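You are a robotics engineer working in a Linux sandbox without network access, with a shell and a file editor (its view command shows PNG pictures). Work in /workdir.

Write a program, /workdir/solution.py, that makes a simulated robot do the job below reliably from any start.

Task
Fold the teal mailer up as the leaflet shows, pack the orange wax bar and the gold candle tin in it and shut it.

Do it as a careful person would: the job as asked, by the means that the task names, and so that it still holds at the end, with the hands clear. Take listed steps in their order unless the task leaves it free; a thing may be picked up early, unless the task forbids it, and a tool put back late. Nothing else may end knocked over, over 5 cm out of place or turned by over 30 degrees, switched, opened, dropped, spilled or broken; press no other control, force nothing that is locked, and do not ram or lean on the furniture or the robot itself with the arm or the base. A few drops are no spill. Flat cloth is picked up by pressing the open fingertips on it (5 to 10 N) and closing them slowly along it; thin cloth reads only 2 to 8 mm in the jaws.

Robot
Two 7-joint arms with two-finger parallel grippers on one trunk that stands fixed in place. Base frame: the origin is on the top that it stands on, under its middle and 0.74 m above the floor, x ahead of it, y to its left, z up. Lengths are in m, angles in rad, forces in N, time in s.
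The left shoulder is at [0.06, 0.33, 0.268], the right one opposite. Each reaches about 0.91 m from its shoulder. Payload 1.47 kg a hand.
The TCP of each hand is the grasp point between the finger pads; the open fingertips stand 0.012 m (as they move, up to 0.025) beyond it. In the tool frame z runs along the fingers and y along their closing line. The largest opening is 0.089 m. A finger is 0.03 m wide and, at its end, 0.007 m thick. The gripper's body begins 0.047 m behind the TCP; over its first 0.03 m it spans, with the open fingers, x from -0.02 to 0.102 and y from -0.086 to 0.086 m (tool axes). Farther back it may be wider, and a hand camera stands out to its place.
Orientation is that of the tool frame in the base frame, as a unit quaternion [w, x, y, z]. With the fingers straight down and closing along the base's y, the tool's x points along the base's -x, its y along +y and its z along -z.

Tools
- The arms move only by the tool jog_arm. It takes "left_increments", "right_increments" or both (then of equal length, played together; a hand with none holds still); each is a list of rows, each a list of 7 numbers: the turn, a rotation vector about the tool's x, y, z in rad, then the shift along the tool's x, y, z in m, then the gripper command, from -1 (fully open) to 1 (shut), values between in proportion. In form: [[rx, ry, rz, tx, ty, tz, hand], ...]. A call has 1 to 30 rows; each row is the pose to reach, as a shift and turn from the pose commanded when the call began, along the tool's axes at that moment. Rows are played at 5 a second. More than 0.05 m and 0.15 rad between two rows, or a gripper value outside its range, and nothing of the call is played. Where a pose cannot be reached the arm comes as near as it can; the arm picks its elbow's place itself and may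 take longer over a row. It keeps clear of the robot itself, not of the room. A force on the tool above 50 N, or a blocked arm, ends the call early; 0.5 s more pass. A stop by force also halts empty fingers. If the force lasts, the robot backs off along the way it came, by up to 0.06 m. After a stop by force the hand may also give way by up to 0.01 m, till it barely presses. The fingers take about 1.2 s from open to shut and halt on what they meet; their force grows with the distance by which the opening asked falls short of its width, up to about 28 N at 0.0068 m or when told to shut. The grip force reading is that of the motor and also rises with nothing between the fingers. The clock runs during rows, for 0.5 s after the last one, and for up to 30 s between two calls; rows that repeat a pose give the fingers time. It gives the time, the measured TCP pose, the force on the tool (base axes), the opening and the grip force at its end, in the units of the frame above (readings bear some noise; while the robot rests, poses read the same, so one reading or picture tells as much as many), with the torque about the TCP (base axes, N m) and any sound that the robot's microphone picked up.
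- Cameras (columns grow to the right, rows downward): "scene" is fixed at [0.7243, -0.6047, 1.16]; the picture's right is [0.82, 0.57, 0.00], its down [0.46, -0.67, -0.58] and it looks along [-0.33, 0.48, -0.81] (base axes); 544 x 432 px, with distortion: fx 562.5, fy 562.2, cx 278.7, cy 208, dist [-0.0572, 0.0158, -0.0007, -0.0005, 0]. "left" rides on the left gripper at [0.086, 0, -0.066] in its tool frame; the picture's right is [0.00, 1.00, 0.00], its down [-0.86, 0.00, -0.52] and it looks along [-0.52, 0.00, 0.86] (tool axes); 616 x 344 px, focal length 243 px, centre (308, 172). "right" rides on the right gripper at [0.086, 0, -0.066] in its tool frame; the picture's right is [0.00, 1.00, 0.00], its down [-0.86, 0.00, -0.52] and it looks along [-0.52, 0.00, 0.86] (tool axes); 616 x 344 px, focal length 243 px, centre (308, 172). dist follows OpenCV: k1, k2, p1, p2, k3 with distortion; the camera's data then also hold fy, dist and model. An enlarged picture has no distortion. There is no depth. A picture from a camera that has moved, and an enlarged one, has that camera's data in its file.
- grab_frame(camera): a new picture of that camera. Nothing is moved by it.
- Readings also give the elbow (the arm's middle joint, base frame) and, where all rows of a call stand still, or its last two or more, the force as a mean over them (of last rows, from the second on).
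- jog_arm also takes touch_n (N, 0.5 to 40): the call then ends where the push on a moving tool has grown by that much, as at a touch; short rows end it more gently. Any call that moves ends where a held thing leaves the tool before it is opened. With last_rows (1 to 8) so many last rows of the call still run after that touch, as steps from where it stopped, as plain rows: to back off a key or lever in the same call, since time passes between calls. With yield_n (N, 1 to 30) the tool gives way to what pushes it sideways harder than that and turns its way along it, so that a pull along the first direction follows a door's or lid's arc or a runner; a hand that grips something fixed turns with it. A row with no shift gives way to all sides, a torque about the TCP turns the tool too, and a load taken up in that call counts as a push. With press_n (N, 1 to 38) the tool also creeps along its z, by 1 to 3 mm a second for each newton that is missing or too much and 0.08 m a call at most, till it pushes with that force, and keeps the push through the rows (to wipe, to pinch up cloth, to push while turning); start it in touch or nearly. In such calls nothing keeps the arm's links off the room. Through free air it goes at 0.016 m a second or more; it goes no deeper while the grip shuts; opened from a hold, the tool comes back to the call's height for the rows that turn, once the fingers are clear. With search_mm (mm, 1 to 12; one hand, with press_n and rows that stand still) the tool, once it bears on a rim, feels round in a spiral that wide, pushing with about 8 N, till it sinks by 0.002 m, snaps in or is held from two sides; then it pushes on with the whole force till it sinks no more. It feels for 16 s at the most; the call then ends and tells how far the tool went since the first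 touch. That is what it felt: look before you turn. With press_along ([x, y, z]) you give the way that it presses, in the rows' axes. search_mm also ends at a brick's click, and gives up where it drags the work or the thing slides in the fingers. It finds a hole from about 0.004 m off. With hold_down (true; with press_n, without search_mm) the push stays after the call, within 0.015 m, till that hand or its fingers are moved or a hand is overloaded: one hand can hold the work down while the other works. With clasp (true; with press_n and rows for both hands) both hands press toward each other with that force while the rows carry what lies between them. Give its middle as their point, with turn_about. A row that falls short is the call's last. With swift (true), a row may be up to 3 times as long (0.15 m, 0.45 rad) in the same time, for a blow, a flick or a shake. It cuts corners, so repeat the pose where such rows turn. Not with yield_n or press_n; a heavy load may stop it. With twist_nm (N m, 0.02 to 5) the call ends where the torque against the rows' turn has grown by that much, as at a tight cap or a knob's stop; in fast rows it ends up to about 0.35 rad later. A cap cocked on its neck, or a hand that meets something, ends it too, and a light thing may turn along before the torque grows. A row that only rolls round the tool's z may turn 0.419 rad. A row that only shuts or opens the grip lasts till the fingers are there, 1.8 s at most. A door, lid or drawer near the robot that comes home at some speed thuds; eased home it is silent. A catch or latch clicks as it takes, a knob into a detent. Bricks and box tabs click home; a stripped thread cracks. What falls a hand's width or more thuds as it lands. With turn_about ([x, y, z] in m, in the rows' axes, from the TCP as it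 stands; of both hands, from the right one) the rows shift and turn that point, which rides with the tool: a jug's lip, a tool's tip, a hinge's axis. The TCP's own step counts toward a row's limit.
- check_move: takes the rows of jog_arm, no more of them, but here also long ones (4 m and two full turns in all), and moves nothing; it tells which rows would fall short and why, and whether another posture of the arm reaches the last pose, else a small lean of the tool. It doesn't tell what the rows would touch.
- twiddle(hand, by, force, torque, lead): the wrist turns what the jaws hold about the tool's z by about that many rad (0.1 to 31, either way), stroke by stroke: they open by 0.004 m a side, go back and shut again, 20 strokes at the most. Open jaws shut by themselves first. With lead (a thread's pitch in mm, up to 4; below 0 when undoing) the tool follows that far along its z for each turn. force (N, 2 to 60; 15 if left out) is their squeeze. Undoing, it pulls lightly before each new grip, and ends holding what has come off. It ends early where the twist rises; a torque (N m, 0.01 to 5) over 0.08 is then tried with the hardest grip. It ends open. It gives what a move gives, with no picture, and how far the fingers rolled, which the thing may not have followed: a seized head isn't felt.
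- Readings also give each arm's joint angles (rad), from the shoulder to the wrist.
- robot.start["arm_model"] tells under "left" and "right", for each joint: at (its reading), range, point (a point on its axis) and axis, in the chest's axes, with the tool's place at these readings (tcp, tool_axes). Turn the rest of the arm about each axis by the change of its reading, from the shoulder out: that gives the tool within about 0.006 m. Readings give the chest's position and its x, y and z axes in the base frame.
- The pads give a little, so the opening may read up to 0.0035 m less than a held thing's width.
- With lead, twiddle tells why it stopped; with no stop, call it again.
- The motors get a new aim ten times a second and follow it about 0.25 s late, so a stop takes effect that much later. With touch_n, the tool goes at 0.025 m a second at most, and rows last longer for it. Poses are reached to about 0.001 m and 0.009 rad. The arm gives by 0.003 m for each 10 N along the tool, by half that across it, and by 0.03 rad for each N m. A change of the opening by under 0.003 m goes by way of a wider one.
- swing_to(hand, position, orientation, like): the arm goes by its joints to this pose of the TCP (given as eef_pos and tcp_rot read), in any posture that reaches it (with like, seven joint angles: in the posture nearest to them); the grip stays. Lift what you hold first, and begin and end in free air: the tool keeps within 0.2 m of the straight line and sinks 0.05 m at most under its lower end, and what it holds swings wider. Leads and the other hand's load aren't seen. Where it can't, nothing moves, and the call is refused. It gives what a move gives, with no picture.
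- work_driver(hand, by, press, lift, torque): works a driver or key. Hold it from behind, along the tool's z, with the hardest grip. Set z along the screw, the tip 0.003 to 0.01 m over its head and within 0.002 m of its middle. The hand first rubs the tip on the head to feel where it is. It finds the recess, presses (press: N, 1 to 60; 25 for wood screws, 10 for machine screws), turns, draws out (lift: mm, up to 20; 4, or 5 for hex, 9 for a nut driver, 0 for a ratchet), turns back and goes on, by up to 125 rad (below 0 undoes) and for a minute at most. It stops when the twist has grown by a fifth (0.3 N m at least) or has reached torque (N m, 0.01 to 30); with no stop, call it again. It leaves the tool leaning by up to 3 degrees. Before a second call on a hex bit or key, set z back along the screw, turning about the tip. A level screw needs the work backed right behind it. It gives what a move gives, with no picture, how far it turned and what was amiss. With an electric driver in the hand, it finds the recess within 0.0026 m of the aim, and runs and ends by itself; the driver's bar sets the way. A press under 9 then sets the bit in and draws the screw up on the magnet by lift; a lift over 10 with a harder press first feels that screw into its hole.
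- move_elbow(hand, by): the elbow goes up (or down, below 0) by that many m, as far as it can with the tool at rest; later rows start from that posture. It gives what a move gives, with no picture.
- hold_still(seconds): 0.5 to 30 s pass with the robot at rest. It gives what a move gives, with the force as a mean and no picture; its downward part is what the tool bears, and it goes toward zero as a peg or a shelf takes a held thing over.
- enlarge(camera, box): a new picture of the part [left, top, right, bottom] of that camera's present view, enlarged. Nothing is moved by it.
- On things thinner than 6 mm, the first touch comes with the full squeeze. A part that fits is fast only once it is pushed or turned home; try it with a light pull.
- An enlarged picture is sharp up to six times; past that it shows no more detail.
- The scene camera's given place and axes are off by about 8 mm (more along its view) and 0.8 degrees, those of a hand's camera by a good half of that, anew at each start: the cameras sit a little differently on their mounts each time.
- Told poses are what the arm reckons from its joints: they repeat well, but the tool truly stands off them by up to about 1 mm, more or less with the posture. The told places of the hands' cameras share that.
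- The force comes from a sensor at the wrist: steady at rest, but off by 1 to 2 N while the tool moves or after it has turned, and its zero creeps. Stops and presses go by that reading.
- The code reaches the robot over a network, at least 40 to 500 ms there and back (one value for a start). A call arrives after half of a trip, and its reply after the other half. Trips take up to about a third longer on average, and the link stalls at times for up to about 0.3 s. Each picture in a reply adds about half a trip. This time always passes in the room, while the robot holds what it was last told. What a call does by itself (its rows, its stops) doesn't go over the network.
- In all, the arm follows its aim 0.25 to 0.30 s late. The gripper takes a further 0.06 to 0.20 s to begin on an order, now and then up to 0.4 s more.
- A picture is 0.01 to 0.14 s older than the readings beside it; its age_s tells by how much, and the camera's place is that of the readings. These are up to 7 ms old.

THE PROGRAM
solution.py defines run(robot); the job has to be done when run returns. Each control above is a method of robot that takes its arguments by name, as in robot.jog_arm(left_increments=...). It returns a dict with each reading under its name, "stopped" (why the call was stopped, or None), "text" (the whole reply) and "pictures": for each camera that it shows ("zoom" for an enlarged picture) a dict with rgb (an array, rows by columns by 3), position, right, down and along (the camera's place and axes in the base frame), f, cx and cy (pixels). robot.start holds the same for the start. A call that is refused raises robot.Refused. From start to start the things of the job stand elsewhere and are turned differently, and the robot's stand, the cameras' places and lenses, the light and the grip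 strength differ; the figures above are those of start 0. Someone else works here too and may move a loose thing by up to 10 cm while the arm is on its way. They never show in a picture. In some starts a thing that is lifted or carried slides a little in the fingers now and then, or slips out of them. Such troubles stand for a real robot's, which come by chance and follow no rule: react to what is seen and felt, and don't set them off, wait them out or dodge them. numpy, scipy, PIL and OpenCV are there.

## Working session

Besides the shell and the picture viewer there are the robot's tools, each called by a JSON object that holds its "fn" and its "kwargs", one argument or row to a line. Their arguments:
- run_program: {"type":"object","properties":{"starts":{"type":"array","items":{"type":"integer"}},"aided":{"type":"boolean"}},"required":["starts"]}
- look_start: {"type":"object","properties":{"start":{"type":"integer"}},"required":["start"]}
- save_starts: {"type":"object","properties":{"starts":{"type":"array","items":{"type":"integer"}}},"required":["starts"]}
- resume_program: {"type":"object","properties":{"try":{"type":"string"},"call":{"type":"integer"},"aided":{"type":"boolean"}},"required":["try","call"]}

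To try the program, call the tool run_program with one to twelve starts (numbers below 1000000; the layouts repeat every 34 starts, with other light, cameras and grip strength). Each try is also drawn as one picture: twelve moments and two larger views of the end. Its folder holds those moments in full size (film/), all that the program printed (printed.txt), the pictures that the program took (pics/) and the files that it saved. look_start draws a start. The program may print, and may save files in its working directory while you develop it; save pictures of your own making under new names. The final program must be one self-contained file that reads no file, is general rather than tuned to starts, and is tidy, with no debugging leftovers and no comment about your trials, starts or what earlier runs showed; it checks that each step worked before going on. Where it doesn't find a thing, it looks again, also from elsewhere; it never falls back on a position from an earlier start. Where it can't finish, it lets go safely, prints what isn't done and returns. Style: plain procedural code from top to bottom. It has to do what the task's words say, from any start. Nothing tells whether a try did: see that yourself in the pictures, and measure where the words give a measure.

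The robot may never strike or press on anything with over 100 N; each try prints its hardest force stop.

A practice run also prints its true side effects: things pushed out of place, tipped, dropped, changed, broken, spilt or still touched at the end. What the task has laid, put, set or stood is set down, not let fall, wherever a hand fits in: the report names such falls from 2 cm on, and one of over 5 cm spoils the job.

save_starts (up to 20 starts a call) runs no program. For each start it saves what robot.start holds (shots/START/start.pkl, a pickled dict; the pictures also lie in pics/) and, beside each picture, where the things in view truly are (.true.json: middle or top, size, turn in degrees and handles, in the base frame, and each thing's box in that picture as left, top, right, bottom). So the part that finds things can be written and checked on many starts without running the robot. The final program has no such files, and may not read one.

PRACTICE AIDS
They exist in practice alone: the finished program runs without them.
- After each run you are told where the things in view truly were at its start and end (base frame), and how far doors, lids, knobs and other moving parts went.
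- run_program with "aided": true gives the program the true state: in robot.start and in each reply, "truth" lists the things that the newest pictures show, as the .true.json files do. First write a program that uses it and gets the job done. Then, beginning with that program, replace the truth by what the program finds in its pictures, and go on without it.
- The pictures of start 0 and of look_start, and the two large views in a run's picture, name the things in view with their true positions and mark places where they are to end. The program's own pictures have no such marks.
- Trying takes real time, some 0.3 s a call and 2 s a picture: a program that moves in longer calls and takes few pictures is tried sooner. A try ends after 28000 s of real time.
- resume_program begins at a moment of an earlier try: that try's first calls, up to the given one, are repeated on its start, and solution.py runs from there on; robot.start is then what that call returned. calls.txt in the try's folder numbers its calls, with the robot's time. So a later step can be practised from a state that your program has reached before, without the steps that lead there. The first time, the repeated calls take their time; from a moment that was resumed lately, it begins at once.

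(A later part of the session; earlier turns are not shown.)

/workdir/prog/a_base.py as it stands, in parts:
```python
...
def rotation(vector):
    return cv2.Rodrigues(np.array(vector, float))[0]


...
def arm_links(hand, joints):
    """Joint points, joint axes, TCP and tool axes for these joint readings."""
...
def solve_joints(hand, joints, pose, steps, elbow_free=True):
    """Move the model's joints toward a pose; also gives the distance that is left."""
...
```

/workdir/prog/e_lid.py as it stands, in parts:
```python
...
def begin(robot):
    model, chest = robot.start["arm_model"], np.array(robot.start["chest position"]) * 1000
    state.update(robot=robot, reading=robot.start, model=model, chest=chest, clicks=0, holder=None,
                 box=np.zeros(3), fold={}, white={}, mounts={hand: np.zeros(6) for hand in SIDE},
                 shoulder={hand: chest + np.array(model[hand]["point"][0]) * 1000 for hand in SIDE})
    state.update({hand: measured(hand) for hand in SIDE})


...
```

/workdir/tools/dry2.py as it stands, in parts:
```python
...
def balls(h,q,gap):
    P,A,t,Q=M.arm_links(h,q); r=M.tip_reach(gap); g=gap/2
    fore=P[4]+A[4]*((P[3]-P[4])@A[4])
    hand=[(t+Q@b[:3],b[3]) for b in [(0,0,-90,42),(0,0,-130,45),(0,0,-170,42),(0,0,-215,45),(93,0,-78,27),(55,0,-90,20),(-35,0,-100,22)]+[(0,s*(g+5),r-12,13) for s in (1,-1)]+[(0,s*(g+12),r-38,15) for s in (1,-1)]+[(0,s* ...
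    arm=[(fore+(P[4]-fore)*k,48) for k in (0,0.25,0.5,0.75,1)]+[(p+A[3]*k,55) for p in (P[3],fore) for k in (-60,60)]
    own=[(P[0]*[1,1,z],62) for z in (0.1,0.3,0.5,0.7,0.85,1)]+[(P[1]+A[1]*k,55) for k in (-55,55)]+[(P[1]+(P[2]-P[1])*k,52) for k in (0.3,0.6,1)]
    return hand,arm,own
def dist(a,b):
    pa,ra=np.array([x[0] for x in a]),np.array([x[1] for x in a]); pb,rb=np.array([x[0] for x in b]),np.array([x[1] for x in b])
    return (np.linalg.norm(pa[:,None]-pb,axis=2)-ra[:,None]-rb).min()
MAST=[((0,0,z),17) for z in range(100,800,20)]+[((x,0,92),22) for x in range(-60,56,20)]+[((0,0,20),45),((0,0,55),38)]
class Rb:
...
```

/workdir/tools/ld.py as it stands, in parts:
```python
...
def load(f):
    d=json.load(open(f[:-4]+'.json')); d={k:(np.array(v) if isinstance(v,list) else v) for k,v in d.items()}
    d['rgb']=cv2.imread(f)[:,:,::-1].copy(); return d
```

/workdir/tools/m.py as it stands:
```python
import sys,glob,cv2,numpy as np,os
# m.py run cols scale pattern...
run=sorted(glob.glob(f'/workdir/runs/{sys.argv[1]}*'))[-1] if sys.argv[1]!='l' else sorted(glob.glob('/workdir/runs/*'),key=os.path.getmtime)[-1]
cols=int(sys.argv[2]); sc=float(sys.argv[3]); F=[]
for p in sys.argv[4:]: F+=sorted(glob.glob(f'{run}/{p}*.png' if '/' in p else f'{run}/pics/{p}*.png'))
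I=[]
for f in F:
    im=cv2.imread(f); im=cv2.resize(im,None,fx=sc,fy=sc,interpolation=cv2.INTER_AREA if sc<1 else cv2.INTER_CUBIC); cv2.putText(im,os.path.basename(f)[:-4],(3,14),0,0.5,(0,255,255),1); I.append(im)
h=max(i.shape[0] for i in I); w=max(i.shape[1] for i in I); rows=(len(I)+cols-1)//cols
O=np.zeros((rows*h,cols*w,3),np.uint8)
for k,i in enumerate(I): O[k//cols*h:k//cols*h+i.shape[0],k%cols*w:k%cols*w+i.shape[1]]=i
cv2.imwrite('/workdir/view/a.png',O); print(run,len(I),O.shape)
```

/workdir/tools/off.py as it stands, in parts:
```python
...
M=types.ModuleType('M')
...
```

```bash
cd /workdir && sed -n '/== 2/,$p' runs/044_start13/say.txt | cut -c1-200; echo; tail -22 runs/044_start14/say.txt | cut -c1-220
```

```text
== 2 raise_back_wall call 32 edge 303.0 F=86 fe-=-11 fe+=-11 M(240 -140 2 61 0) bar(78 227 9 -34 0) tin(229 197 10 6 0)
33 59s approach L |  
35   fit 0.67 (239.6 -138.8 61.4) d(-1 0 0) err(-0.4 1.2 0.4) 
35   fit 0.73 (239.9 -139.2 61.2) d(-0 -8 -1) err(-0.1 0.8 0.2) front=85
36 61s hold_front L |  
37 62s hold_front L g2.7 | F=90 
38 65s slide_to L g2.7 R | M(286 -136 2 90 0) 
40   fit 0.79 (285.3 -135.2 89.9) d(0 -0 -0) err(-0.7 0.8 -0.1) 
41 72s raise_back_w R |  
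42 75s raise_back_w R |  
43 78s raise_back_w L e(3 -6 1) g3.2 Fl(3 -11 -0) | F=85 B=-16 lid=-15 M(294 -134 8 91 33) 
44 79s raise_back_w Fl(4 -10 -1) R | w-=-25 
45 80s raise_back_w L e(3 -5 -1) g3.2 Fl(3 -10 -1) | F=91 B=-13 
46 82s raise_back_w L g3.2 Fl(3 -6 -0) R | F=86 B=-4 lid=-4 M(249 -133 28 89 27) 
47 83s raise_back_w L | F=78 B=-2 lid=-2 w-=-14 M(247 -132 13 87 12) 
48 86s raise_back_w L |  
49 87s raise_back_w L | B=7 lid=3 w+=3 M(247 -133 6 87 5) 
50 88s press_down L e(-3 -1 6) Fl(1 1 15) | B=12 lid=8 M(247 -133 2 87 0) 
51 89s press_down L e(-4 -2 10) Fl(2 2 23) |  
53   fit 0.25 (241.7 -133.2 87.9) d(1 2 -2) err(-5.3 -0.2 0.9) back=47
53   fit 0.10 (186.0 -58.6 57.2) d(3 -3 -1) err(-61.0 74.4 -29.8) back=44
54 93s raise_back_w Fl(2 2 23) R e(3 -1 2) Fr(-3 -4 12) | lid=6 w+=11 
55 95s raise_back_w Fl(1 2 23) R | lid=8 w+=6 
56 96s overfold Fl(1 1 22) R |  
57 97s overfold Fl(1 1 22) R |  
58 104s overfold hold_still  |  
59 106s raise_back_w Fl(1 1 23) R e(2 -3 2) Fr(1 -7 7) | w+=11 
60 109s raise_back_w L R | B=1 lid=2 w+=2 M(252 -133 9 88 9) 
61 113s raise_back_w swing_to right |  
62 115s raise_back_w R |  
63 117s raise_back_w L R |  
64 118s raise_back_w swing_to left |  
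65 119s raise_back_w swing_to right |  
67   fit 0.18 (249.8 -132.3 87.8) d(9 3 -2) err(-2.2 0.7 -0.2) front=96 back=79 lid=-0
67   fit 0.24 (251.1 -131.8 87.4) d(5 -2 0) err(-0.9 1.2 -0.6) back=77 lid=-1
68 121s raise_back_w L R |  
70   fit 0.25 (251.2 -131.5 87.4) d(10 4 -3) err(-0.8 1.5 -0.6) back=80 lid=1
70   fit 0.25 (251.2 -131.5 87.4) d(5 -1 0) err(-0.8 1.5 -0.6) back=80 lid=1
71 123s raise_back_w L R |  
FAILED RuntimeError('the mailer is not seen in the shape that it should have')

110 196s slide_to L g2.7 R | B=81 M(315 -135 2 94 0) 
111 197s let_go L | F=82 
112 202s let_go L |  
113 204s approach R |  
115   fit 0.82 (313.2 -134.3 94.2) d(2 1 -1) err(-1.8 0.7 0.2) front=82 back=82 lid=-0
116 206s hold_front R |  
117 207s hold_front R g2.7 | F=90 M(313 -136 2 94 0) 
118 209s slide_to L R g2.7 | M(315 -111 2 70 0) 
119 210s slide_to swing_to left |  
121   fit 0.71 (314.4 -112.8 70.5) d(-2 -3 0) err(-0.6 -0.8 0.5) back=79 lid=0
122 212s fold_ears L |  
123 216s fold_ears L | fe+=150 
124 221s fold_ears hold_still  |  
125 224s fold_ears L | fe+=87 
126 226s fold_ears L |  
127 232s fold_ears L | B=83 be+=146 
128 236s fold_ears hold_still  | B=80 be+=144 
129 241s fold_ears L | fe+=69 be+=83 
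131   fit 0.92 (314.8 -112.4 70.4) d(0 0 -0) err(-0.2 -0.4 0.4) back=78 lid=-1
   check fe+ 85 (0 0 6)
   check be+ 85 (0 -73 -159)
FAILED RuntimeError('a move ended early: stopped in row 8 (left hand): the arm was blocked (forearm on something outside); the commanded pose is now the measured one')
```

```bash
cd /workdir && sed -n '/== 2/,$p' runs/044_start1/say.txt | grep -v '|  $' | tail -n +14 | cut -c1-200
```

```text
83 139s raise_back_w L g2.9 R | o+=2 M(346 -134 31 90 31) 
84 141s raise_back_w L | F=81 
86 146s raise_back_w L e(-1 0 5) Fl(1 4 12) | B=19 lid=13 tk=4 M(342 -135 16 91 11) 
87 147s press_down L e(-3 -0 7) Fl(-1 2 13) | B=26 t+=4 i+=4 M(342 -135 12 91 7) 
88 148s press_down L e(-4 -1 7) Fl(-2 3 14) | B=34 t+=9 i+=8 M(341 -135 6 91 3) 
89 148s press_down L e(-5 -2 10) Fl(-2 3 20) | t+=0 i+=0 tin(283 122 10 -53 0) 
91   fit 0.34 (337.0 -132.7 89.4) d(-2 2 -1) err(-4.0 2.3 -1.6) back=46
91   fit 0.38 (338.4 -129.9 89.8) d(-1 -3 -0) err(-2.6 5.1 -1.2) front=82 back=45
92 153s raise_back_w Fl(-2 2 19) R | B=93 o+=0 lid=1 tk=1 M(341 -135 2 91 0) 
93 156s raise_back_w Fl(-2 2 19) R | B=134 
94 157s overfold Fl(-2 2 19) R Fr(-1 7 6) | B=139 be-=-4 be+=-5 
95 158s overfold Fl(-2 1 19) R e(0 3 4) Fr(-2 10 14) | B=142 be-=-9 be+=-10 M(343 -135 2 91 0) 
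96 159s overfold Fl(-2 1 19) R e(1 2 4) Fr(-3 9 14) | B=145 be-=-16 be+=-16 
97 165s overfold hold_still  | B=147 be-=-26 be+=-26 w+=-3 
98 168s raise_back_w Fl(-1 1 19) R | B=122 be-=-11 be+=-11 w+=-1 
99 171s raise_back_w L R | B=86 
106   fit 0.61 (342.1 -132.9 90.8) d(3 1 1) err(-0.9 1.1 -0.2) back=85 lid=3
106   fit 0.63 (342.6 -132.8 91.0) d(4 1 -0) err(-0.4 1.2 -0.0) back=85 lid=3
   check back 85 (0 -975 -1282)
== 3 fold_all_ears call 106 edge 401.0 F=81 B=86 be-=-11 be+=-11 M(343 -134 2 91 0) bar(212 272 9 -130 0) tin(283 122 10 -53 0)
109   fit 0.42 (342.3 -132.6 91.3) d(-0 0 0) err(-0.7 1.4 0.3) back=85 lid=4
109   fit 0.42 (342.3 -132.6 91.3) d(-0 0 0) err(-0.7 1.4 0.3) back=85 lid=4
112   fit 0.75 (343.2 -132.1 91.2) d(1 1 0) err(0.2 1.9 0.2) front=86 back=85 lid=3
115 196s hold_front L g2.9 | F=90 B=84 M(344 -132 2 91 1) 
116 198s slide_to L g2.9 q(0.7 0.3 0.3 2.5 0.8 -0.0 -0.9) R | B=82 M(365 -135 2 120 0) 
118   fit 0.82 (362.8 -133.4 119.3) d(-3 2 -1) err(-1.2 1.6 -0.7) back=81 lid=3
120 205s fold_ears R | fe-=151 
122 213s fold_ears R | fe-=87 
124 221s fold_ears R | fe-=90 be-=145 M(363 -135 2 119 1) 
125 226s fold_ears hold_still  | fe-=87 
126 231s fold_ears R | fe-=70 
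128   fit 0.85 (362.5 -132.9 119.4) d(-0 1 0) err(-1.5 2.1 -0.6) back=81 lid=1
   check fe- 85 (0 0 -1)
   check be- 85 (0 -50 -96)
129 234s straighten_b R | be-=84 
130 236s straighten_b R | B=92 lid=4 w-=5 M(366 -134 2 120 1) 
131 238s straighten_b R g69.1 | B=86 lid=1 w-=1 M(364 -135 2 120 1) 
133   fit 0.86 (362.6 -132.8 119.4) d(0 0 0) err(-1.4 2.2 -0.6) back=85 lid=2
134 241s slide_to L g2.9 R | B=83 M(363 -138 2 96 0) 
135 242s let_go L | F=82 
140   fit 0.62 (362.3 -134.9 95.2) d(1 0 0) err(-0.7 3.1 -0.8) back=83 lid=3
140   fit 0.61 (362.3 -135.0 95.2) d(-1 2 0) err(-0.7 3.0 -0.8) back=84 lid=3
142 255s hold_front R g2.9 | F=90 
143 257s slide_to L R g2.9 | M(365 -113 2 70 1) 
146   fit 0.86 (365.2 -111.4 69.7) d(-1 -1 -0) err(0.2 1.6 -0.3) back=81 lid=1
148 266s fold_ears L | B=80 fe+=150 
150 273s fold_ears L | fe+=87 
152 282s fold_ears L | B=78 fe+=108 be+=139 
153 286s fold_ears hold_still  | fe+=106 
154 291s fold_ears L g76.9 | fe+=69 be+=80 
156   fit 0.89 (365.0 -112.7 69.6) d(-0 -1 -0) err(-0.0 0.3 -0.4) back=77 lid=-2
   check fe+ 85 (0 0 -2)
   check be+ 85 (0 -68 -133)
158 296s straighten_b L | B=92 lid=4 w+=4 
159 298s straighten_b L g68.4 | B=86 lid=1 w+=-1 
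161   fit 0.90 (365.0 -113.1 69.6) d(0 -0 -0) err(0.0 -0.1 -0.4) back=87 lid=-2
== 4 roll_both_side_walls call 161 edge 401.0 F=89 B=86 fe-=70 fe+=69 be-=84 be+=80 M(365 -113 2 70 0) bar(212 272 9 -130 0) tin(283 122 10 -53 0)
162 301s slide_to L R g2.9 | M(368 -135 2 90 0) 
164   fit 0.91 (367.9 -134.6 90.1) d(-0 0 0) err(-0.1 0.4 0.1) back=86 lid=-2
165 306s roll_side_wa L | B=84 
166 312s roll_side_wa L | B=82 fe+=90 be+=90 o+=90 t+=69 i+=20 
167 315s roll_side_wa L | t+=79 i+=69 
168 317s roll_side_wa L e(-6 0 2) Fl(-10 -1 -0) Fr(10 0 0) | t+=70 i+=110 M(369 -130 3 90 1) 
169 318s roll_side_wa L e(-8 -0 2) Fl(-14 -1 -1) Fr(13 1 0) | M(369 -128 3 90 1) 
170 319s roll_side_wa L e(-10 -0 4) Fl(-16 -1 -2) Fr(16 1 1) | M(369 -126 4 90 1) 
171 320s roll_side_wa L e(-12 0 4) Fl(-20 -2 -2) Fr(19 2 1) | M(368 -124 5 90 1) 
172 321s roll_side_wa L | M(369 -135 2 90 1) 
173 322s roll_side_wa L | fe+=87 be+=80 o+=45 t+=44 i+=66 
174 324s roll_side_wa L e(-5 -1 9) Fl(-2 4 14) | be+=88 o+=47 i+=75 
175 326s roll_side_wa L | be+=80 o+=43 i+=63 
176 329s roll_side_wa L e(-3 1 1) | fe+=85 o+=39 M(368 -133 2 90 1) 
177 330s roll_side_wa L e(-4 0 1) | fe+=82 o+=29 t+=42 
178 331s roll_side_wa L | fe+=71 o+=11 
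179 332s roll_side_wa L | fe+=62 o+=7 M(368 -135 2 90 0) 
180 333s roll_side_wa L | fe+=56 
181 334s roll_side_wa L | fe+=51 o+=5 
182 334s roll_side_wa L | fe+=48 
FAILED RuntimeError('the tabs of a side wall did not click home')
```

```bash
cd /workdir && ls runs/044_start13/film; sed -n '/== 2/,$p' runs/044_start1/say.txt | sed -n 17,26p | cut -c1-200;  grep -A12 "raise_back_w R" runs/044_start14/say.txt | head -24| cut -c1-200; python tools/m.py 044_start13 3 0.75 film/0[6-9] film/1[01] 052 053 074
```

```text
00_0s.png
01_14s.png
02_21s.png
03_34s.png
04_51s.png
05_62s.png
06_72s.png
07_83s.png
08_95s.png
09_113s.png
10_119s.png
11_124s.png
77   fit 0.84 (382.8 -134.2 89.1) d(-0 1 -1) err(0.8 0.8 -0.9) 
78 129s raise_back_w R |  
79 132s raise_back_w R |  
80 135s raise_back_w L g2.9 | M(389 -135 13 89 40) 
81 137s raise_back_w R |  
82 138s raise_back_w L g2.9 | M(387 -135 12 89 33) 
83 139s raise_back_w L g2.9 R | o+=2 M(346 -134 31 90 31) 
84 141s raise_back_w L | F=81 
85 144s raise_back_w L |  
86 146s raise_back_w L e(-1 0 5) Fl(1 4 12) | B=19 lid=13 tk=4 M(342 -135 16 91 11) 
59 93s raise_back_w R |  
60 96s raise_back_w R |  
61 99s raise_back_w L g2.7 | F=92 M(339 -133 14 90 41) 
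62 101s raise_back_w R |  
63 101s raise_back_w L g2.7 | M(337 -133 12 90 34) 
64 104s raise_back_w L g2.7 R | F=88 M(299 -134 31 90 30) 
65 106s raise_back_w L | F=82 
66 109s raise_back_w L |  
67 110s raise_back_w L e(-2 0 4) Fl(1 2 11) | B=22 o+=2 lid=12 tk=4 M(294 -134 14 91 9) 
68 111s press_down L e(-3 -0 4) Fl(-2 2 11) | B=33 M(293 -134 7 91 3) 
69 112s press_down L e(-5 -1 9) Fl(-2 3 20) | B=35 
71   fit 0.37 (287.9 -136.0 89.4) d(-1 -1 -1) err(-5.1 -2.0 -1.6) front=85 back=46
71   fit 0.31 (289.0 -132.3 89.8) d(0 0 -0) err(-4.0 1.7 -1.2) front=82 back=45
72 116s raise_back_w Fl(-2 3 20) R | B=91 o+=-0 lid=2 tk=1 M(293 -134 2 91 0) 
73 118s raise_back_w Fl(-2 2 19) R | B=132 w+=-4 
74 119s overfold Fl(-2 2 20) R Fr(1 6 6) | B=138 be-=-3 be+=-4 
--
81 139s raise_back_w R |  
82 140s raise_back_w L R |  
83 142s raise_back_w swing_to left |  
84 143s raise_back_w swing_to right |  
86   fit 0.72 (291.5 -134.2 91.4) d(3 1 1) err(-2.5 -0.2 0.4) back=85 lid=1
   check back 85 (0 -967 -1323)
== 3 fold_all_ears call 86 edge 351.0 F=81 B=85 be-=-10 be+=-10 w+=-3 M(294 -134 2 91 0) bar(199 263 9 49 0) tin(305 139 10 160 0)
/workdir/runs/044_start13 6 (600, 1440, 3)
```

View /workdir/view/a.png

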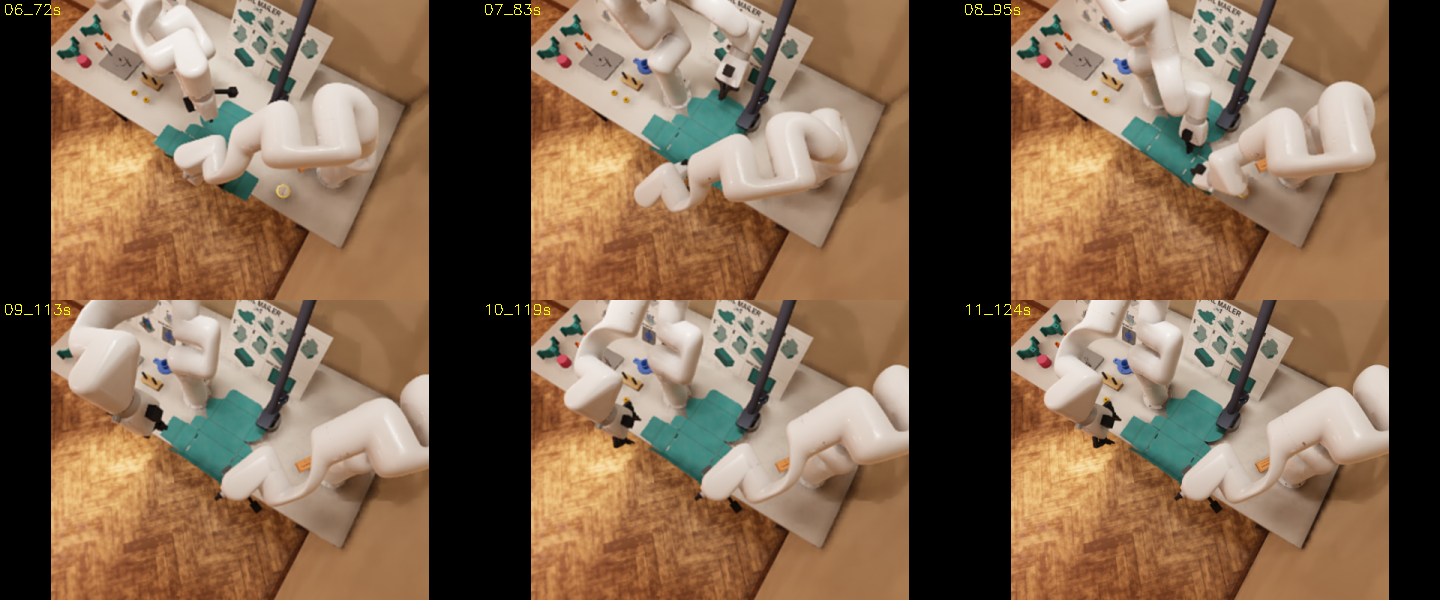

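```bash
cd /workdir && cat > tools/tr.py <<'P'
import json,sys,glob,numpy as np
r=glob.glob(f'/workdir/runs/{sys.argv[1]}*')[0]; N=[int(x) for x in sys.argv[2].split(',')]
for l in open(r+'/log.jsonl'):
    d=json.loads(l)
    if d['n'] in N:
        R=d['r']; print(d['n'],d['name'],*[f"{h[0]} {R.get(h+'_eef_pos')} {R.get(h+'_joint angles')}" for h in ('left','right')])
        if len(sys.argv)>3: print('   ','; '.join(f"{t['name'].replace('teal mailer ','')} {np.round(np.array(t['centre'])*1000).astype(int)} {t.get('now','')}" for t in R.get('truth',[]) if any(k in t['name'] for k in sys.argv[3].split(','))))
P
python tools/tr.py 044_start13 42,43,44,45,46,47,51,60 lid,flap,back; python tools/tr.py 044_start14 129,132; ls runs/044_start13/pics | tail; python tools/m.py 044_start13 2 1 '0[0-9][0-9]_scene'
```

```text
42 jog_arm l [0.3421, -0.1001, 0.0526] [1.182, 0.41, -0.199, 2.058, 0.133, 0.688, 2.466] r [-0.0318, -0.1198, 0.1676] [1.524, -0.424, 0.911, 2.592, -0.232, 1.391, -0.735]
    back wall [ 197 -136    2] -0.0; right back ear [199 -16   2] 0.1; tuck flap [  28 -136    2] -0.0; left back ear [ 199 -256    2] 0.1
43 jog_arm l [0.3721, -0.0972, 0.0173] [0.771, 0.871, -0.028, 1.414, 0.468, 1.407, 2.121] r [-0.0313, -0.1198, 0.1676] [1.527, -0.429, 0.906, 2.595, -0.23, 1.388, -0.74]
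    tuck flap [  49 -137   66] -0.0; back wall [ 216 -135   49] -15.6; right back ear [216 -15  49] 0.1; lid [ 132 -136   62] -14.8; right lid wing [130 -26  62] 0.1
44 jog_arm l [0.372, -0.0972, 0.0168] [0.771, 0.871, -0.03, 1.414, 0.468, 1.405, 2.122] r [0.0491, -0.1204, 0.1305] [1.51, -0.539, 0.773, 2.845, -0.302, 1.176, -0.831]
    tuck flap [  50 -138   70] -0.0; lid [ 133 -137   64] -14.3; right lid wing [131 -27  65] 0.1; back wall [ 217 -136   50] -15.4; left lid wing [ 133 -245   53] -25.0; right back ear [217 -16  50] 0.1
45 jog_arm l [0.3684, -0.0969, 0.0228] [0.831, 0.763, -0.056, 1.56, 0.438, 1.262, 2.142] r [0.0489, -0.1203, 0.1307] [1.511, -0.539, 0.775, 2.845, -0.302, 1.176, -0.831]
    tuck flap [  50 -139   72] -0.0; lid [ 133 -137   65] -14.3; right lid wing [131 -27  66] 0.1; back wall [ 217 -136   50] -13.2; left lid wing [ 133 -245   54] -25.8; right back ear [217 -16  51] 0.1
46 jog_arm l [0.3265, -0.0988, 0.045] [0.873, 0.648, -0.035, 1.691, 0.443, 1.239, 2.157] r [0.011, -0.1203, 0.1518] [1.539, -0.51, 0.826, 2.73, -0.253, 1.292, -0.805]
    tuck flap [  10 -129  123] -0.3; lid [  89 -130   96] -4.4; right lid wing [ 90 -20  96] 0.1; left lid wing [  83 -238   87] -24.5; back wall [ 170 -132   66] -4.3; right back ear [173 -12  66] 0.1
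47 jog_arm l [0.325, -0.0999, 0.0453] [0.874, 0.641, -0.035, 1.702, 0.454, 1.229, 2.168] r [0.0112, -0.1202, 0.1518] [1.538, -0.51, 0.826, 2.73, -0.253, 1.292, -0.805]
    tuck flap [  -6 -117   54] -0.3; lid [  76 -122   43] -1.7; back wall [ 161 -127   30] -2.1; right lid wing [ 82 -12  43] 1.1; left lid wing [  68 -231   38] -13.9; right back ear [169  -7  29] 0.1
51 jog_arm l [0.2634, 0.0013, 0.0305] [0.981, 0.101, -0.005, 2.655, 1.972, 0.367, 0.639] r [0.0112, -0.1202, 0.1518] [1.538, -0.51, 0.826, 2.73, -0.253, 1.292, -0.805]
    tuck flap [   0 -119   61] -0.3; right back ear [168  -8   8] 0.1; lid [  77 -123   33] 7.5; back wall [ 160 -128    8] 12.1; right lid wing [ 84 -13  35] 4.1; left lid wing [  69 -233   28] -13.9; left back ear [ 155 -248    8] 0.1
60 jog_arm l [0.313, 0.0418, 0.1753] [0.677, -0.216, 0.073, 2.435, 0.264, 0.946, 1.815] r [0.1059, -0.1157, 0.2997] [1.419, -0.932, -0.038, 2.548, -0.03, 1.52, -1.742]
    right back ear [171  -9  23] 0.1; lid [  80 -125   40] 1.5; tuck flap [  -1 -122   56] -0.6; right lid wing [ 84 -15  40] 1.7; back wall [ 165 -129   24] 1.4; left lid wing [  74 -235   35] -13.9; left back ear [ 161 -249   24] 0.0
129 jog_arm l [0.4415, 0.0306, 0.1755] [0.663, 0.178, -0.077, 1.967, 0.208, 1.108, 1.363] r [0.3502, -0.1822, 0.0512] [0.213, -0.161, 0.278, 2.862, 0.754, 0.323, 1.705]
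132 jog_arm l [0.3001, 0.1039, 0.1681] [0.578, -0.459, 0.04, 2.688, 0.351, 0.873, 1.623] r [0.3503, -0.1822, 0.0512] [0.213, -0.161, 0.278, 2.862, 0.754, 0.323, 1.705]
086_left.json
086_left.png
087_right.json
087_right.png
089_left.json
089_left.png
090_right.json
090_right.png
091_scene.json
091_scene.png
/workdir/runs/044_start13 2 (432, 1088, 3)
```

View /workdir/runs/044_start13/film.png

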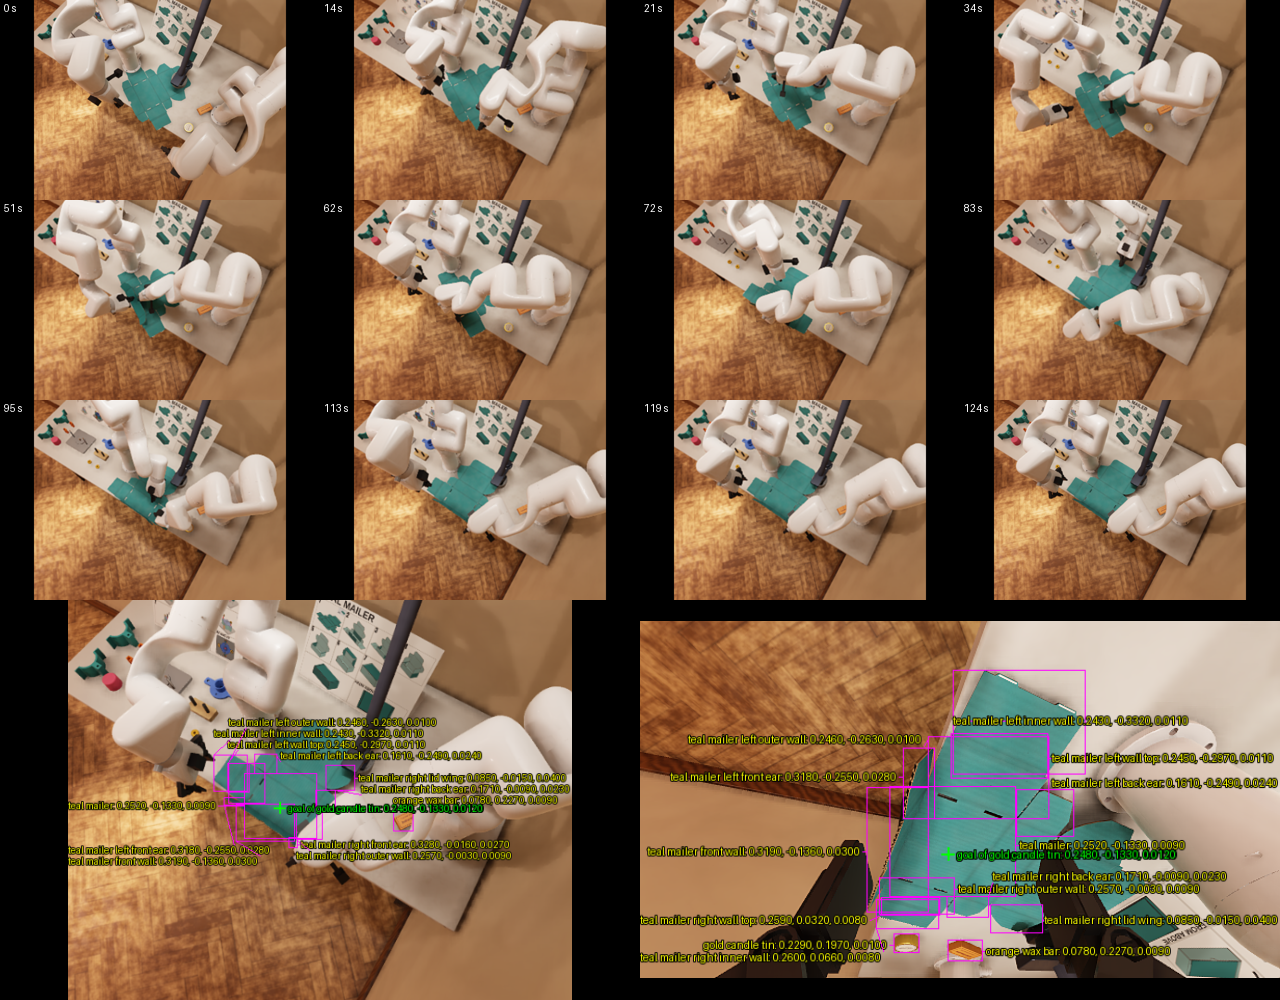

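```bash
cd /workdir && grep -l click runs/0[0-3]*/say.txt; for r in 030 031 032 033 034 035 036; do echo "## $r"; grep -E "[lr]i=|click" runs/$r*/say.txt | tail -12 | sed 's/  */ /g' | cut -c1-230; done
```

```text
runs/034_start5/say.txt
runs/036_start5/say.txt
## 030
## 031
64 159.6 l e(-0.2 -1.7 0.1) Fl(0.6 -2.7 -3.3) Fr(2.7 3.6 5.1) (-0.1 0.7 0.9 1.6 0.0 1.3 0.7) | F=88 B=73 rfe=90 rbe=89 ro=90 rt=3 ri=2 M364,-150,3 92 t1 
65 161.6 l e(3.7 -8.2 2.6) r(-2.9 -13.0 19.9) Fl(6.0 -9.4 2.1) Fr(2.0 10.4 9.5) (-0.3 0.5 1.0 2.1 0.2 0.7 0.6) | F=88 B=73 rfe=90 rbe=91 ro=90 rt=9 ri=4 M354,-159,2 99 t1 
66 163.5 l e(0.2 0.2 0.9) Fl(2.1 0.5 0.0) Fr(0.2 -0.6 -0.1) (-0.5 0.4 1.2 2.4 0.3 0.5 0.4) | F=89 B=73 rfe=91 rbe=91 ro=90 rt=12 ri=8 M366,-151,2 91 
68 165.7 l e(-0.1 -1.4 2.0) g62.5 Fl(1.6 0.0 2.3) Fr(0.8 0.0 -0.8) (-0.4 0.5 1.1 2.4 0.3 0.4 0.4) | F=90 B=73 rfe=91 rbe=92 ro=90 rt=28 ri=12 M366,-151,2 91 
69 167.6 l e(-0.3 0.2 1.2) g54.3 Fl(0.9 0.8 1.9) Fr(0.8 0.0 -0.7) (-0.2 0.5 1.0 2.3 0.2 0.5 0.5) | F=90 B=74 rfe=90 rbe=96 ro=90 rt=54 ri=12 M366,-151,2 91 
71 169.8 l e(0.5 0.5 4.1) g56.3 Fl(5.4 3.6 8.8) Fr(-1.0 -0.5 -0.7) (0.1 0.5 0.7 2.1 -0.1 0.7 0.9) | F=90 B=74 rfe=90 rbe=100 ro=90 rt=65 ri=20 M367,-152,2 90 
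72 171.7 l e(1.8 -1.0 5.6) g46.9 Fl(10.2 3.7 13.0) Fr(-2.9 -1.3 -0.8) (0.3 0.6 0.6 1.9 -0.2 0.9 1.0) | F=90 B=74 rfe=91 rbe=101 ro=90 rt=67 ri=24 M368,-152,2 90 
74 173.8 l e(-3.0 -0.4 5.4) g46.4 Fl(0.7 1.1 7.4) Fr(-0.7 -1.5 -0.2) (0.3 0.6 0.6 1.9 -0.2 0.9 1.0) | F=90 B=74 rfe=90 rbe=96 ro=89 rt=61 ri=44 M368,-151,2 90 
75 175.8 l e(-5.2 -0.2 5.4) g45.5 Fl(-4.7 0.3 6.8) Fr(4.5 -1.4 -0.2) (0.3 0.5 0.6 2.0 -0.2 0.9 1.0) | F=90 B=74 rfe=89 rbe=88 ro=86 rt=61 ri=49 M367,-149,2 90 
77 182.8 l e(-1.8 -0.9 -57.2) g32.3 Fl(0.3 0.2 10.3) Fr(0.6 -1.8 -0.3) (0.3 0.5 0.6 2.0 -0.2 0.9 0.9) | F=90 B=74 rfe=89 rbe=88 ro=86 rt=63 ri=39 M368,-151,2 90 stopped in row 5 (left hand): the held thing left the tool 
78 183.9 l e(1.0 -0.7 -30.0) g32.3 Fl(0.6 0.2 4.9) Fr(1.7 -1.0 -0.6) (0.2 0.4 0.6 2.0 -0.1 1.0 0.9) | F=90 B=75 rfe=88 rbe=81 ro=66 rt=67 ri=38 M367,-150,2 90 stopped in row 2 (left hand): the held thing left the tool 
79 185.3 l e(0.9 1.7 -7.6) g24.9 Fl(0.4 0.2 -0.3) Fr(2.4 -0.6 -0.6) (0.2 0.4 0.7 1.9 -0.1 1.0 0.9) | F=90 B=75 rfe=88 rbe=81 ro=66 rt=47 ri=32 M367,-150,2 90 
## 032
66 170.5 l e(0.1 -0.4 1.1) Fl(1.8 -0.4 -0.2) Fr(0.7 1.1 0.1) (0.3 1.2 0.8 0.9 -0.1 1.8 0.9) | F=90 B=84 rfe=90 rbe=90 ro=90 rt=28 ri=13 lid=5? M366,-151,2 90 
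68 173.1 l e(-0.4 -0.4 1.2) Fl(-0.2 0.1 1.1) Fr(2.4 0.0 -0.6) (0.3 0.8 0.7 1.5 -0.1 1.3 1.7) | F=90 B=83 rfe=90 rbe=90 ro=90 rt=64 ri=11 lid=5 M367,-150,2 90 
69 175.4 l e(-1.0 -0.4 1.0) Fl(-0.7 -0.1 1.3) Fr(2.9 0.1 -0.4) (0.5 0.5 0.5 1.9 -0.2 0.9 2.6) | F=90 B=83 rfe=90 rbe=90 ro=90 rt=83 ri=10 lid=4 M366,-150,2 90 
70 176.9 l e(-1.4 0.2 1.6) Fl(-0.0 0.3 2.7) Fr(2.3 -0.4 -0.8) (0.5 0.5 0.5 1.8 -0.2 0.9 2.6) | F=90 B=84 rfe=90 rbe=90 ro=90 rt=90 ri=23 lid=4 M367,-150,2 90 
71 178.4 l e(-1.4 0.4 1.3) Fl(-1.0 0.5 1.3) Fr(3.4 -0.3 -0.6) (0.5 0.6 0.4 1.8 -0.3 1.0 2.7) | F=90 B=84 rfe=90 rbe=90 ro=90 rt=92 ri=42 lid=4 M367,-150,2 90 
72 179.9 l e(-0.9 -0.2 0.5) Fl(-1.6 -0.0 0.2) Fr(4.2 -0.5 -0.9) (0.6 0.6 0.4 1.8 -0.3 1.0 2.7) | F=90 B=85 rfe=90 rbe=90 ro=90 rt=94 ri=62 lid=4 M367,-149,2 90 
74 181.1 l e(-3.0 -0.0 2.8) Fl(-4.7 0.2 1.5) Fr(6.3 0.1 -1.0) (0.6 0.6 0.4 1.8 -0.3 1.0 2.7) | F=90 B=85 rfe=90 rbe=89 ro=89 rt=95 ri=67 lid=4 M367,-148,2 90 
75 182.0 l e(-6.0 -0.2 5.1) Fl(-6.7 0.8 4.7) Fr(7.2 0.0 -0.7) (0.6 0.6 0.4 1.8 -0.3 0.9 2.7) | F=90 B=85 rfe=90 rbe=89 ro=89 rt=95 ri=67 lid=4 M367,-148,2 90 
76 182.9 l e(-8.5 -0.2 6.8) r(-17.8 -10.0 -4.2) Fl(-9.8 0.5 6.4) Fr(9.8 -0.3 -0.5) (0.5 0.6 0.4 1.8 -0.3 0.9 2.7) | F=90 B=85 rfe=90 rbe=89 ro=89 rt=95 ri=67 lid=4 M367,-146,2 90 
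77 183.8 l e(-10.8 -0.2 8.4) r(-22.1 -11.2 -6.9) Fl(-14.0 -0.0 7.5) Fr(13.2 0.1 -0.6) (0.5 0.6 0.4 1.8 -0.3 0.9 2.7) | F=90 B=85 rfe=89 rbe=89 ro=89 rt=95 ri=67 lid=4 M367,-144,2 90 
79 185.0 l e(-0.7 0.2 0.5) Fl(-1.0 1.0 0.1) Fr(3.9 -1.0 -0.4) (0.6 0.6 0.4 1.8 -0.3 1.0 2.7) | F=90 B=85 rfe=90 rbe=89 ro=89 rt=95 ri=66 lid=4 M368,-150,2 90 
80 186.3 l e(0.4 0.3 -0.2) Fl(-0.0 0.9 -1.0) Fr(2.3 -1.0 -0.4) (0.6 0.5 0.4 1.7 -0.2 1.2 2.6) | F=90 B=85 rfe=88 rbe=83 ro=51 rt=55 ri=37 lid=4 M367,-150,2 90 
## 033
80 185.9 l e(-1.2 -1.1 3.3) Fl(2.3 2.5 6.2) Fr(1.3 -1.8 -0.3) | F=90 B=85 rfe=90 rbe=89 ro=89 rt=95 ri=64 lid=4 M368,-150,2 90 t1 
81 186.8 l e(-3.3 -0.6 2.3) Fl(-2.8 1.2 2.3) Fr(4.5 -1.3 -0.7) | F=90 B=85 rfe=90 rbe=89 ro=89 rt=95 ri=65 lid=4 M368,-148,2 90 
82 187.7 l e(-3.7 -0.5 2.0) Fl(-4.7 0.9 0.0) Fr(6.9 -0.9 -0.8) | F=90 B=85 rfe=90 rbe=89 ro=89 rt=95 ri=67 lid=4 M367,-147,2 90 
83 188.6 l e(-5.4 0.4 1.9) Fl(-8.1 0.4 -0.8) Fr(10.2 0.0 -0.8) | F=90 B=85 rfe=90 rbe=89 ro=89 rt=95 ri=67 lid=4 M367,-145,3 90 t1 
84 189.5 l e(-5.8 0.4 2.4) Fl(-8.2 0.1 -0.4) Fr(11.0 0.1 -0.7) | F=90 B=85 rfe=89 rbe=89 ro=89 rt=87 ri=78 lid=4 M367,-145,2 90 
85 190.4 l e(-6.7 0.6 2.7) Fl(-9.3 -0.0 -0.4) Fr(11.5 0.5 -0.5) | F=90 B=85 rfe=89 rbe=89 ro=89 rt=82 ri=86 lid=4 M367,-144,2 90 
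86 191.3 l e(-7.8 0.5 2.5) Fl(-10.5 0.1 -0.2) Fr(12.6 0.0 0.0) | F=90 B=85 rfe=90 rbe=89 ro=89 rt=77 ri=93 lid=4 M367,-144,2 90 
87 192.3 l e(-7.5 0.2 2.6) Fl(-10.9 -0.0 0.3) Fr(12.6 -0.3 -0.7) | F=90 B=85 rfe=90 rbe=90 ro=90 rt=71 ri=104 lid=4 M367,-144,2 90 
88 193.2 l e(-7.5 0.4 2.5) Fl(-10.3 0.5 0.1) Fr(12.5 0.1 -0.4) | F=90 B=85 rfe=90 rbe=90 ro=90 rt=71 ri=109 lid=4 M367,-144,2 90 
89 194.1 l e(-9.7 0.5 2.9) r(-19.2 -8.4 -5.4) Fl(-13.1 -0.3 -0.8) Fr(15.3 0.2 -0.7) | F=90 B=85 rfe=90 rbe=90 ro=90 rt=72 ri=108 lid=4 M366,-142,3 90 t1 
92 195.7 l e(-1.0 -0.2 -0.5) Fl(-0.5 0.5 -0.5) Fr(2.3 -0.9 -0.8) | F=90 B=85 rfe=90 rbe=90 ro=90 rt=78 ri=102 lid=4 M367,-150,2 90 
93 197.0 l e(-0.4 0.3 0.4) Fl(0.2 0.6 -1.1) Fr(2.8 -0.8 -0.8) | F=90 B=85 rfe=90 rbe=90 ro=90 rt=78 ri=101 lid=4 M367,-150,2 90 
## 034
94 198.1 l e(-1.0 0.2 0.5) Fl(-0.2 0.8 -0.4) Fr(2.5 -0.7 -0.4) | F=90 B=85 rfe=90 rbe=90 ro=90 rt=78 ri=101 lid=4 M367,-150,2 90 
95 200.0 l e(-0.3 0.3 0.3) Fl(-0.6 0.3 0.7) Fr(2.8 -0.9 -0.5) | F=90 B=85 rfe=90 rbe=90 ro=90 rt=80 ri=99 lid=4 M367,-150,2 90 ['click, click']
96 200.9 l e(-0.8 0.5 2.0) Fl(0.3 0.3 3.7) Fr(2.7 -0.7 -0.6) | F=90 B=85 rfe=90 rbe=90 ro=90 rt=80 ri=99 lid=4 M367,-150,2 90 
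97 201.8 l e(-1.0 0.3 3.6) Fl(1.2 2.2 7.9) Fr(2.5 -0.8 -0.7) | F=90 B=85 rfe=90 rbe=90 ro=90 rt=80 ri=99 lid=4 M367,-150,2 90 
98 202.8 l e(-1.2 0.3 5.2) Fl(1.5 2.2 10.9) Fr(2.4 -0.8 -0.5) | F=90 B=85 rfe=90 rbe=90 ro=90 rt=83 ri=96 lid=4 M367,-150,2 90 
99 203.8 l e(-0.4 1.1 -0.3) Fl(-0.1 0.8 -1.1) Fr(2.2 -1.2 -0.4) | F=90 B=85 rfe=90 rbe=90 ro=90 rt=84 ri=96 lid=4 M367,-150,2 90 
100 209.3 l e(0.3 0.7 -0.2) Fl(0.1 0.8 -0.7) Fr(2.3 -0.6 -0.6) | F=90 B=85 rfe=90 rbe=90 ro=90 rt=84 ri=96 lid=4 M367,-150,2 90 
## 035
118 255.9 r e(-1.3 0.2 0.8) Fl(1.8 1.9 -0.8) Fr(-0.4 -1.4 0.1) (0.2 0.6 0.2 1.6 0.2 1.7 0.4) | F=90 B=85 lfe=90 lbe=90 lo=90 lt=28 li=13 lid=4? M366,-49,2 90 
119 261.1 r e(0.0 0.9 0.2) Fl(-1.1 1.6 -0.8) Fr(4.3 -1.5 1.3) (0.6 0.2 0.1 2.4 -0.1 0.7 2.2) | F=90 B=85 lfe=90 lbe=90 lo=90 lt=96 li=52 lid=4 M366,-50,2 90 
120 263.4 r e(7.2 -0.6 3.0) r(20.7 -7.0 6.7) Fl(-14.7 2.4 -1.7) Fr(16.9 -2.6 0.8) (0.5 0.1 0.0 2.4 -0.1 0.7 2.2) | F=90 B=85 lfe=90 lbe=89 lo=89 lt=74 li=97 lid=4? M366,-60,3 91 t1 
121 265.1 r e(-0.8 1.7 -0.5) Fl(-0.5 0.8 -1.0) Fr(2.8 -0.9 0.1) (0.5 -0.1 0.1 2.5 0.1 0.8 2.1) | F=90 B=85? lfe=89 lbe=84 lo=45 lt=57 li=54 lid=4 M367,-51,2 90 
122 266.6 r e(2.2 -0.1 8.3) Fl(-0.0 0.4 -1.4) Fr(5.9 6.0 17.9) (0.5 -0.1 0.1 2.5 0.1 0.7 2.0) | F=90 B=85? lfe=89 lbe=90 lo=46 lt=54 li=67 lid=4 M367,-51,2 90 
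123 267.7 r e(-1.2 0.4 0.1) Fl(-0.2 1.2 -1.0) Fr(2.7 -1.1 -0.3) (0.5 -0.1 0.1 2.4 0.1 0.9 2.0) | F=90 B=85? lfe=89 lbe=84 lo=44 lt=53 li=49 lid=4 M367,-51,2 90 
124 269.2 l e(0.1 0.8 -0.4) g2.9 Fl(-0.4 1.3 -0.5) Fr(2.4 -1.1 -0.7) (0.5 -0.1 0.1 2.4 0.1 0.9 2.0) | F=90 B=86 lfe=89 lbe=84? lo=44 lt=52 li=49 lid=4? M320,-50,2 90 
125 270.5 l e(0.1 0.8 -1.0) Fl(-0.4 1.3 -0.8) Fr(2.5 -1.1 -0.7) (0.5 -0.1 0.1 2.4 0.1 0.9 2.0) | F=90 B=86 lfe=89 lbe=84? lo=44 lt=52 li=49 lid=4? M320,-50,2 90 
126 272.1 l e(-0.2 1.1 0.2) Fl(-0.0 1.1 -0.9) Fr(2.3 -1.0 -0.8) (0.5 -0.1 0.1 2.4 0.1 0.9 2.0) | F=90 B=86? lfe=89 lbe=84 lo=44 lt=52 li=49 lid=4 M320,-50,2 90 
## 036
121 264.3 r e(6.8 -1.0 2.8) r(20.6 -7.0 5.3) Fl(-14.3 2.6 -2.1) Fr(16.6 -2.2 1.4) | F=90 B=85 lfe=90 lbe=90 lo=90 lt=69 li=110 M366,-59,2 91 t1 
122 265.2 r e(7.9 -1.2 2.7) r(24.9 -8.4 6.6) Fl(-16.8 1.9 -2.2) Fr(19.5 -2.2 0.8) | F=90 B=85 lfe=90 lbe=90 lo=90 lt=71 li=109 M366,-61,3 91 t1 
123 266.1 r e(10.0 -1.3 3.4) r(27.9 -11.0 9.5) Fl(-19.3 1.9 -2.4) Fr(22.2 -2.3 0.8) | F=90 B=85 lfe=90 lbe=90 lo=90 lt=72 li=108 M366,-63,3 91 t1 
124 267.0 r e(11.2 -1.8 3.8) r(30.8 -10.8 12.2) Fl(-22.7 2.4 -2.9) Fr(25.9 -2.6 0.4) | F=90 B=85 lfe=90 lbe=90 lo=90 lt=72 li=108 M366,-66,4 91 t1 
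125 268.5 r e(-1.0 0.5 -0.5) Fl(-0.1 0.6 -0.4) Fr(2.2 -1.0 -1.0) | F=90 B=85 lfe=90 lbe=90 lo=90 lt=77 li=102 M367,-51,2 90 
126 269.8 r e(-1.0 1.1 0.1) Fl(-0.3 0.9 -0.2) Fr(2.1 -1.1 -0.6) | F=90 B=85? lfe=90 lbe=90 lo=90 lt=77 li=102 lid=4 M366,-51,2 90 
127 271.4 r e(0.7 0.4 6.0) Fl(-0.2 1.0 -0.6) Fr(2.3 3.7 13.9) | F=90 B=85? lfe=90 lbe=90 lo=90 lt=86 li=94 lid=4 M367,-51,2 90 ['click, click']
128 272.5 r e(-1.8 0.8 -0.1) Fl(-0.3 1.1 -0.5) Fr(2.4 -1.5 -0.5) | F=90 B=85? lfe=90 lbe=90 lo=90 lt=86 li=94 lid=4 M367,-51,2 90 
129 274.0 l e(-0.3 0.4 -0.3) g2.9 Fl(-0.5 0.7 -0.5) Fr(2.8 -1.2 -0.7) | F=90 B=85 lfe=90 lbe=90? lo=90 lt=86 li=94 lid=4? M320,-51,2 90 
130 275.3 l e(-0.4 0.4 -0.7) Fl(-0.5 1.1 -0.6) Fr(2.9 -1.3 -0.7) | F=90 B=85 lfe=90 lbe=90? lo=90 lt=86 li=94 lid=4? M320,-51,2 90 
131 276.8 l e(-0.2 1.3 -0.1) Fl(-0.4 1.6 -0.8) Fr(3.0 -1.0 -0.9) | F=90 B=85? lfe=90 lbe=90 lo=90 lt=86 li=94 lid=4 M320,-51,2 90 
```

```bash
cd /workdir && cat > tools/post.py <<'P'
# post.py run: real margins from logged joints (replaying rows with the model), and model error
import sys,pickle,json; sys.path.insert(0,'/workdir/tools')
from dry2 import *
for r in sorted(glob.glob(f'/workdir/runs/{sys.argv[1]}*')):
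    n=int(r.split('start')[1])%34; rb=Rb(pickle.load(open(f'/workdir/shots/{n}/start.pkl','rb'))); M.begin(rb); prev=None
    who={int(l.split()[0]):l.split()[2] for l in open(r+'/say.txt') if l[0].isdigit() and l.split()[1].endswith('s')}; out=[]
    for l in open(r+'/log.jsonl'):
        d=json.loads(l); R=d['r']
        if 'left_joint angles' not in R: continue
        if prev and d['name']=='jog_arm':
            for h in M.SIDE:
                if h+'_increments' not in d['args']: continue
                q=np.array(prev[h+'_joint angles']); p0,R0=M.arm_links(h,q)[2:]; Q=[]
                for row in np.array(d['args'][h+'_increments']): q=M.solve_joints(h,q,(p0+R0@row[3:6]*1000,R0@M.rotation(row[:3])),3)[0]; Q.append(q)
                real=np.array(R[h+'_joint angles']); Q=[x+(real-q)*(k+1)/len(Q) for k,x in enumerate(Q)] if not R['stopped'] else [real]
                B=[balls(h,x,0) for x in Q]; wall=max(p[1]+rr for b in B for p,rr in b[0]+b[1]); mast=min(dist(b[0]+b[1],MAST) for b in B)
                f=(f' wall{wall:.0f}' if wall>460 else '')+(f' mast{mast:.0f}' if mast<12 else '')+(f' J3 {prev[h+"_joint angles"][2]:.1f}>{q[2]:.1f}/{real[2]:.1f}' if abs(q[2]-real[2])>0.25 and len(sys.argv)>2 else '')+(f' J4' if max(x[3] for x in Q)>3.08 else '')+(f' J7' if max(abs(x[6]) for x in Q)>2.92 else '')
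                if f: out.append(f"{d['n']} {who.get(d['n'])} {h[0]}{f}")
        prev=R
    print(r[14:],'; '.join(out))
P
python tools/post.py 044 1
```

```text
044_start1 157 straighten_b l wall479
044_start13 60 raise_back_w l wall474
044_start14 132 None l wall478
```

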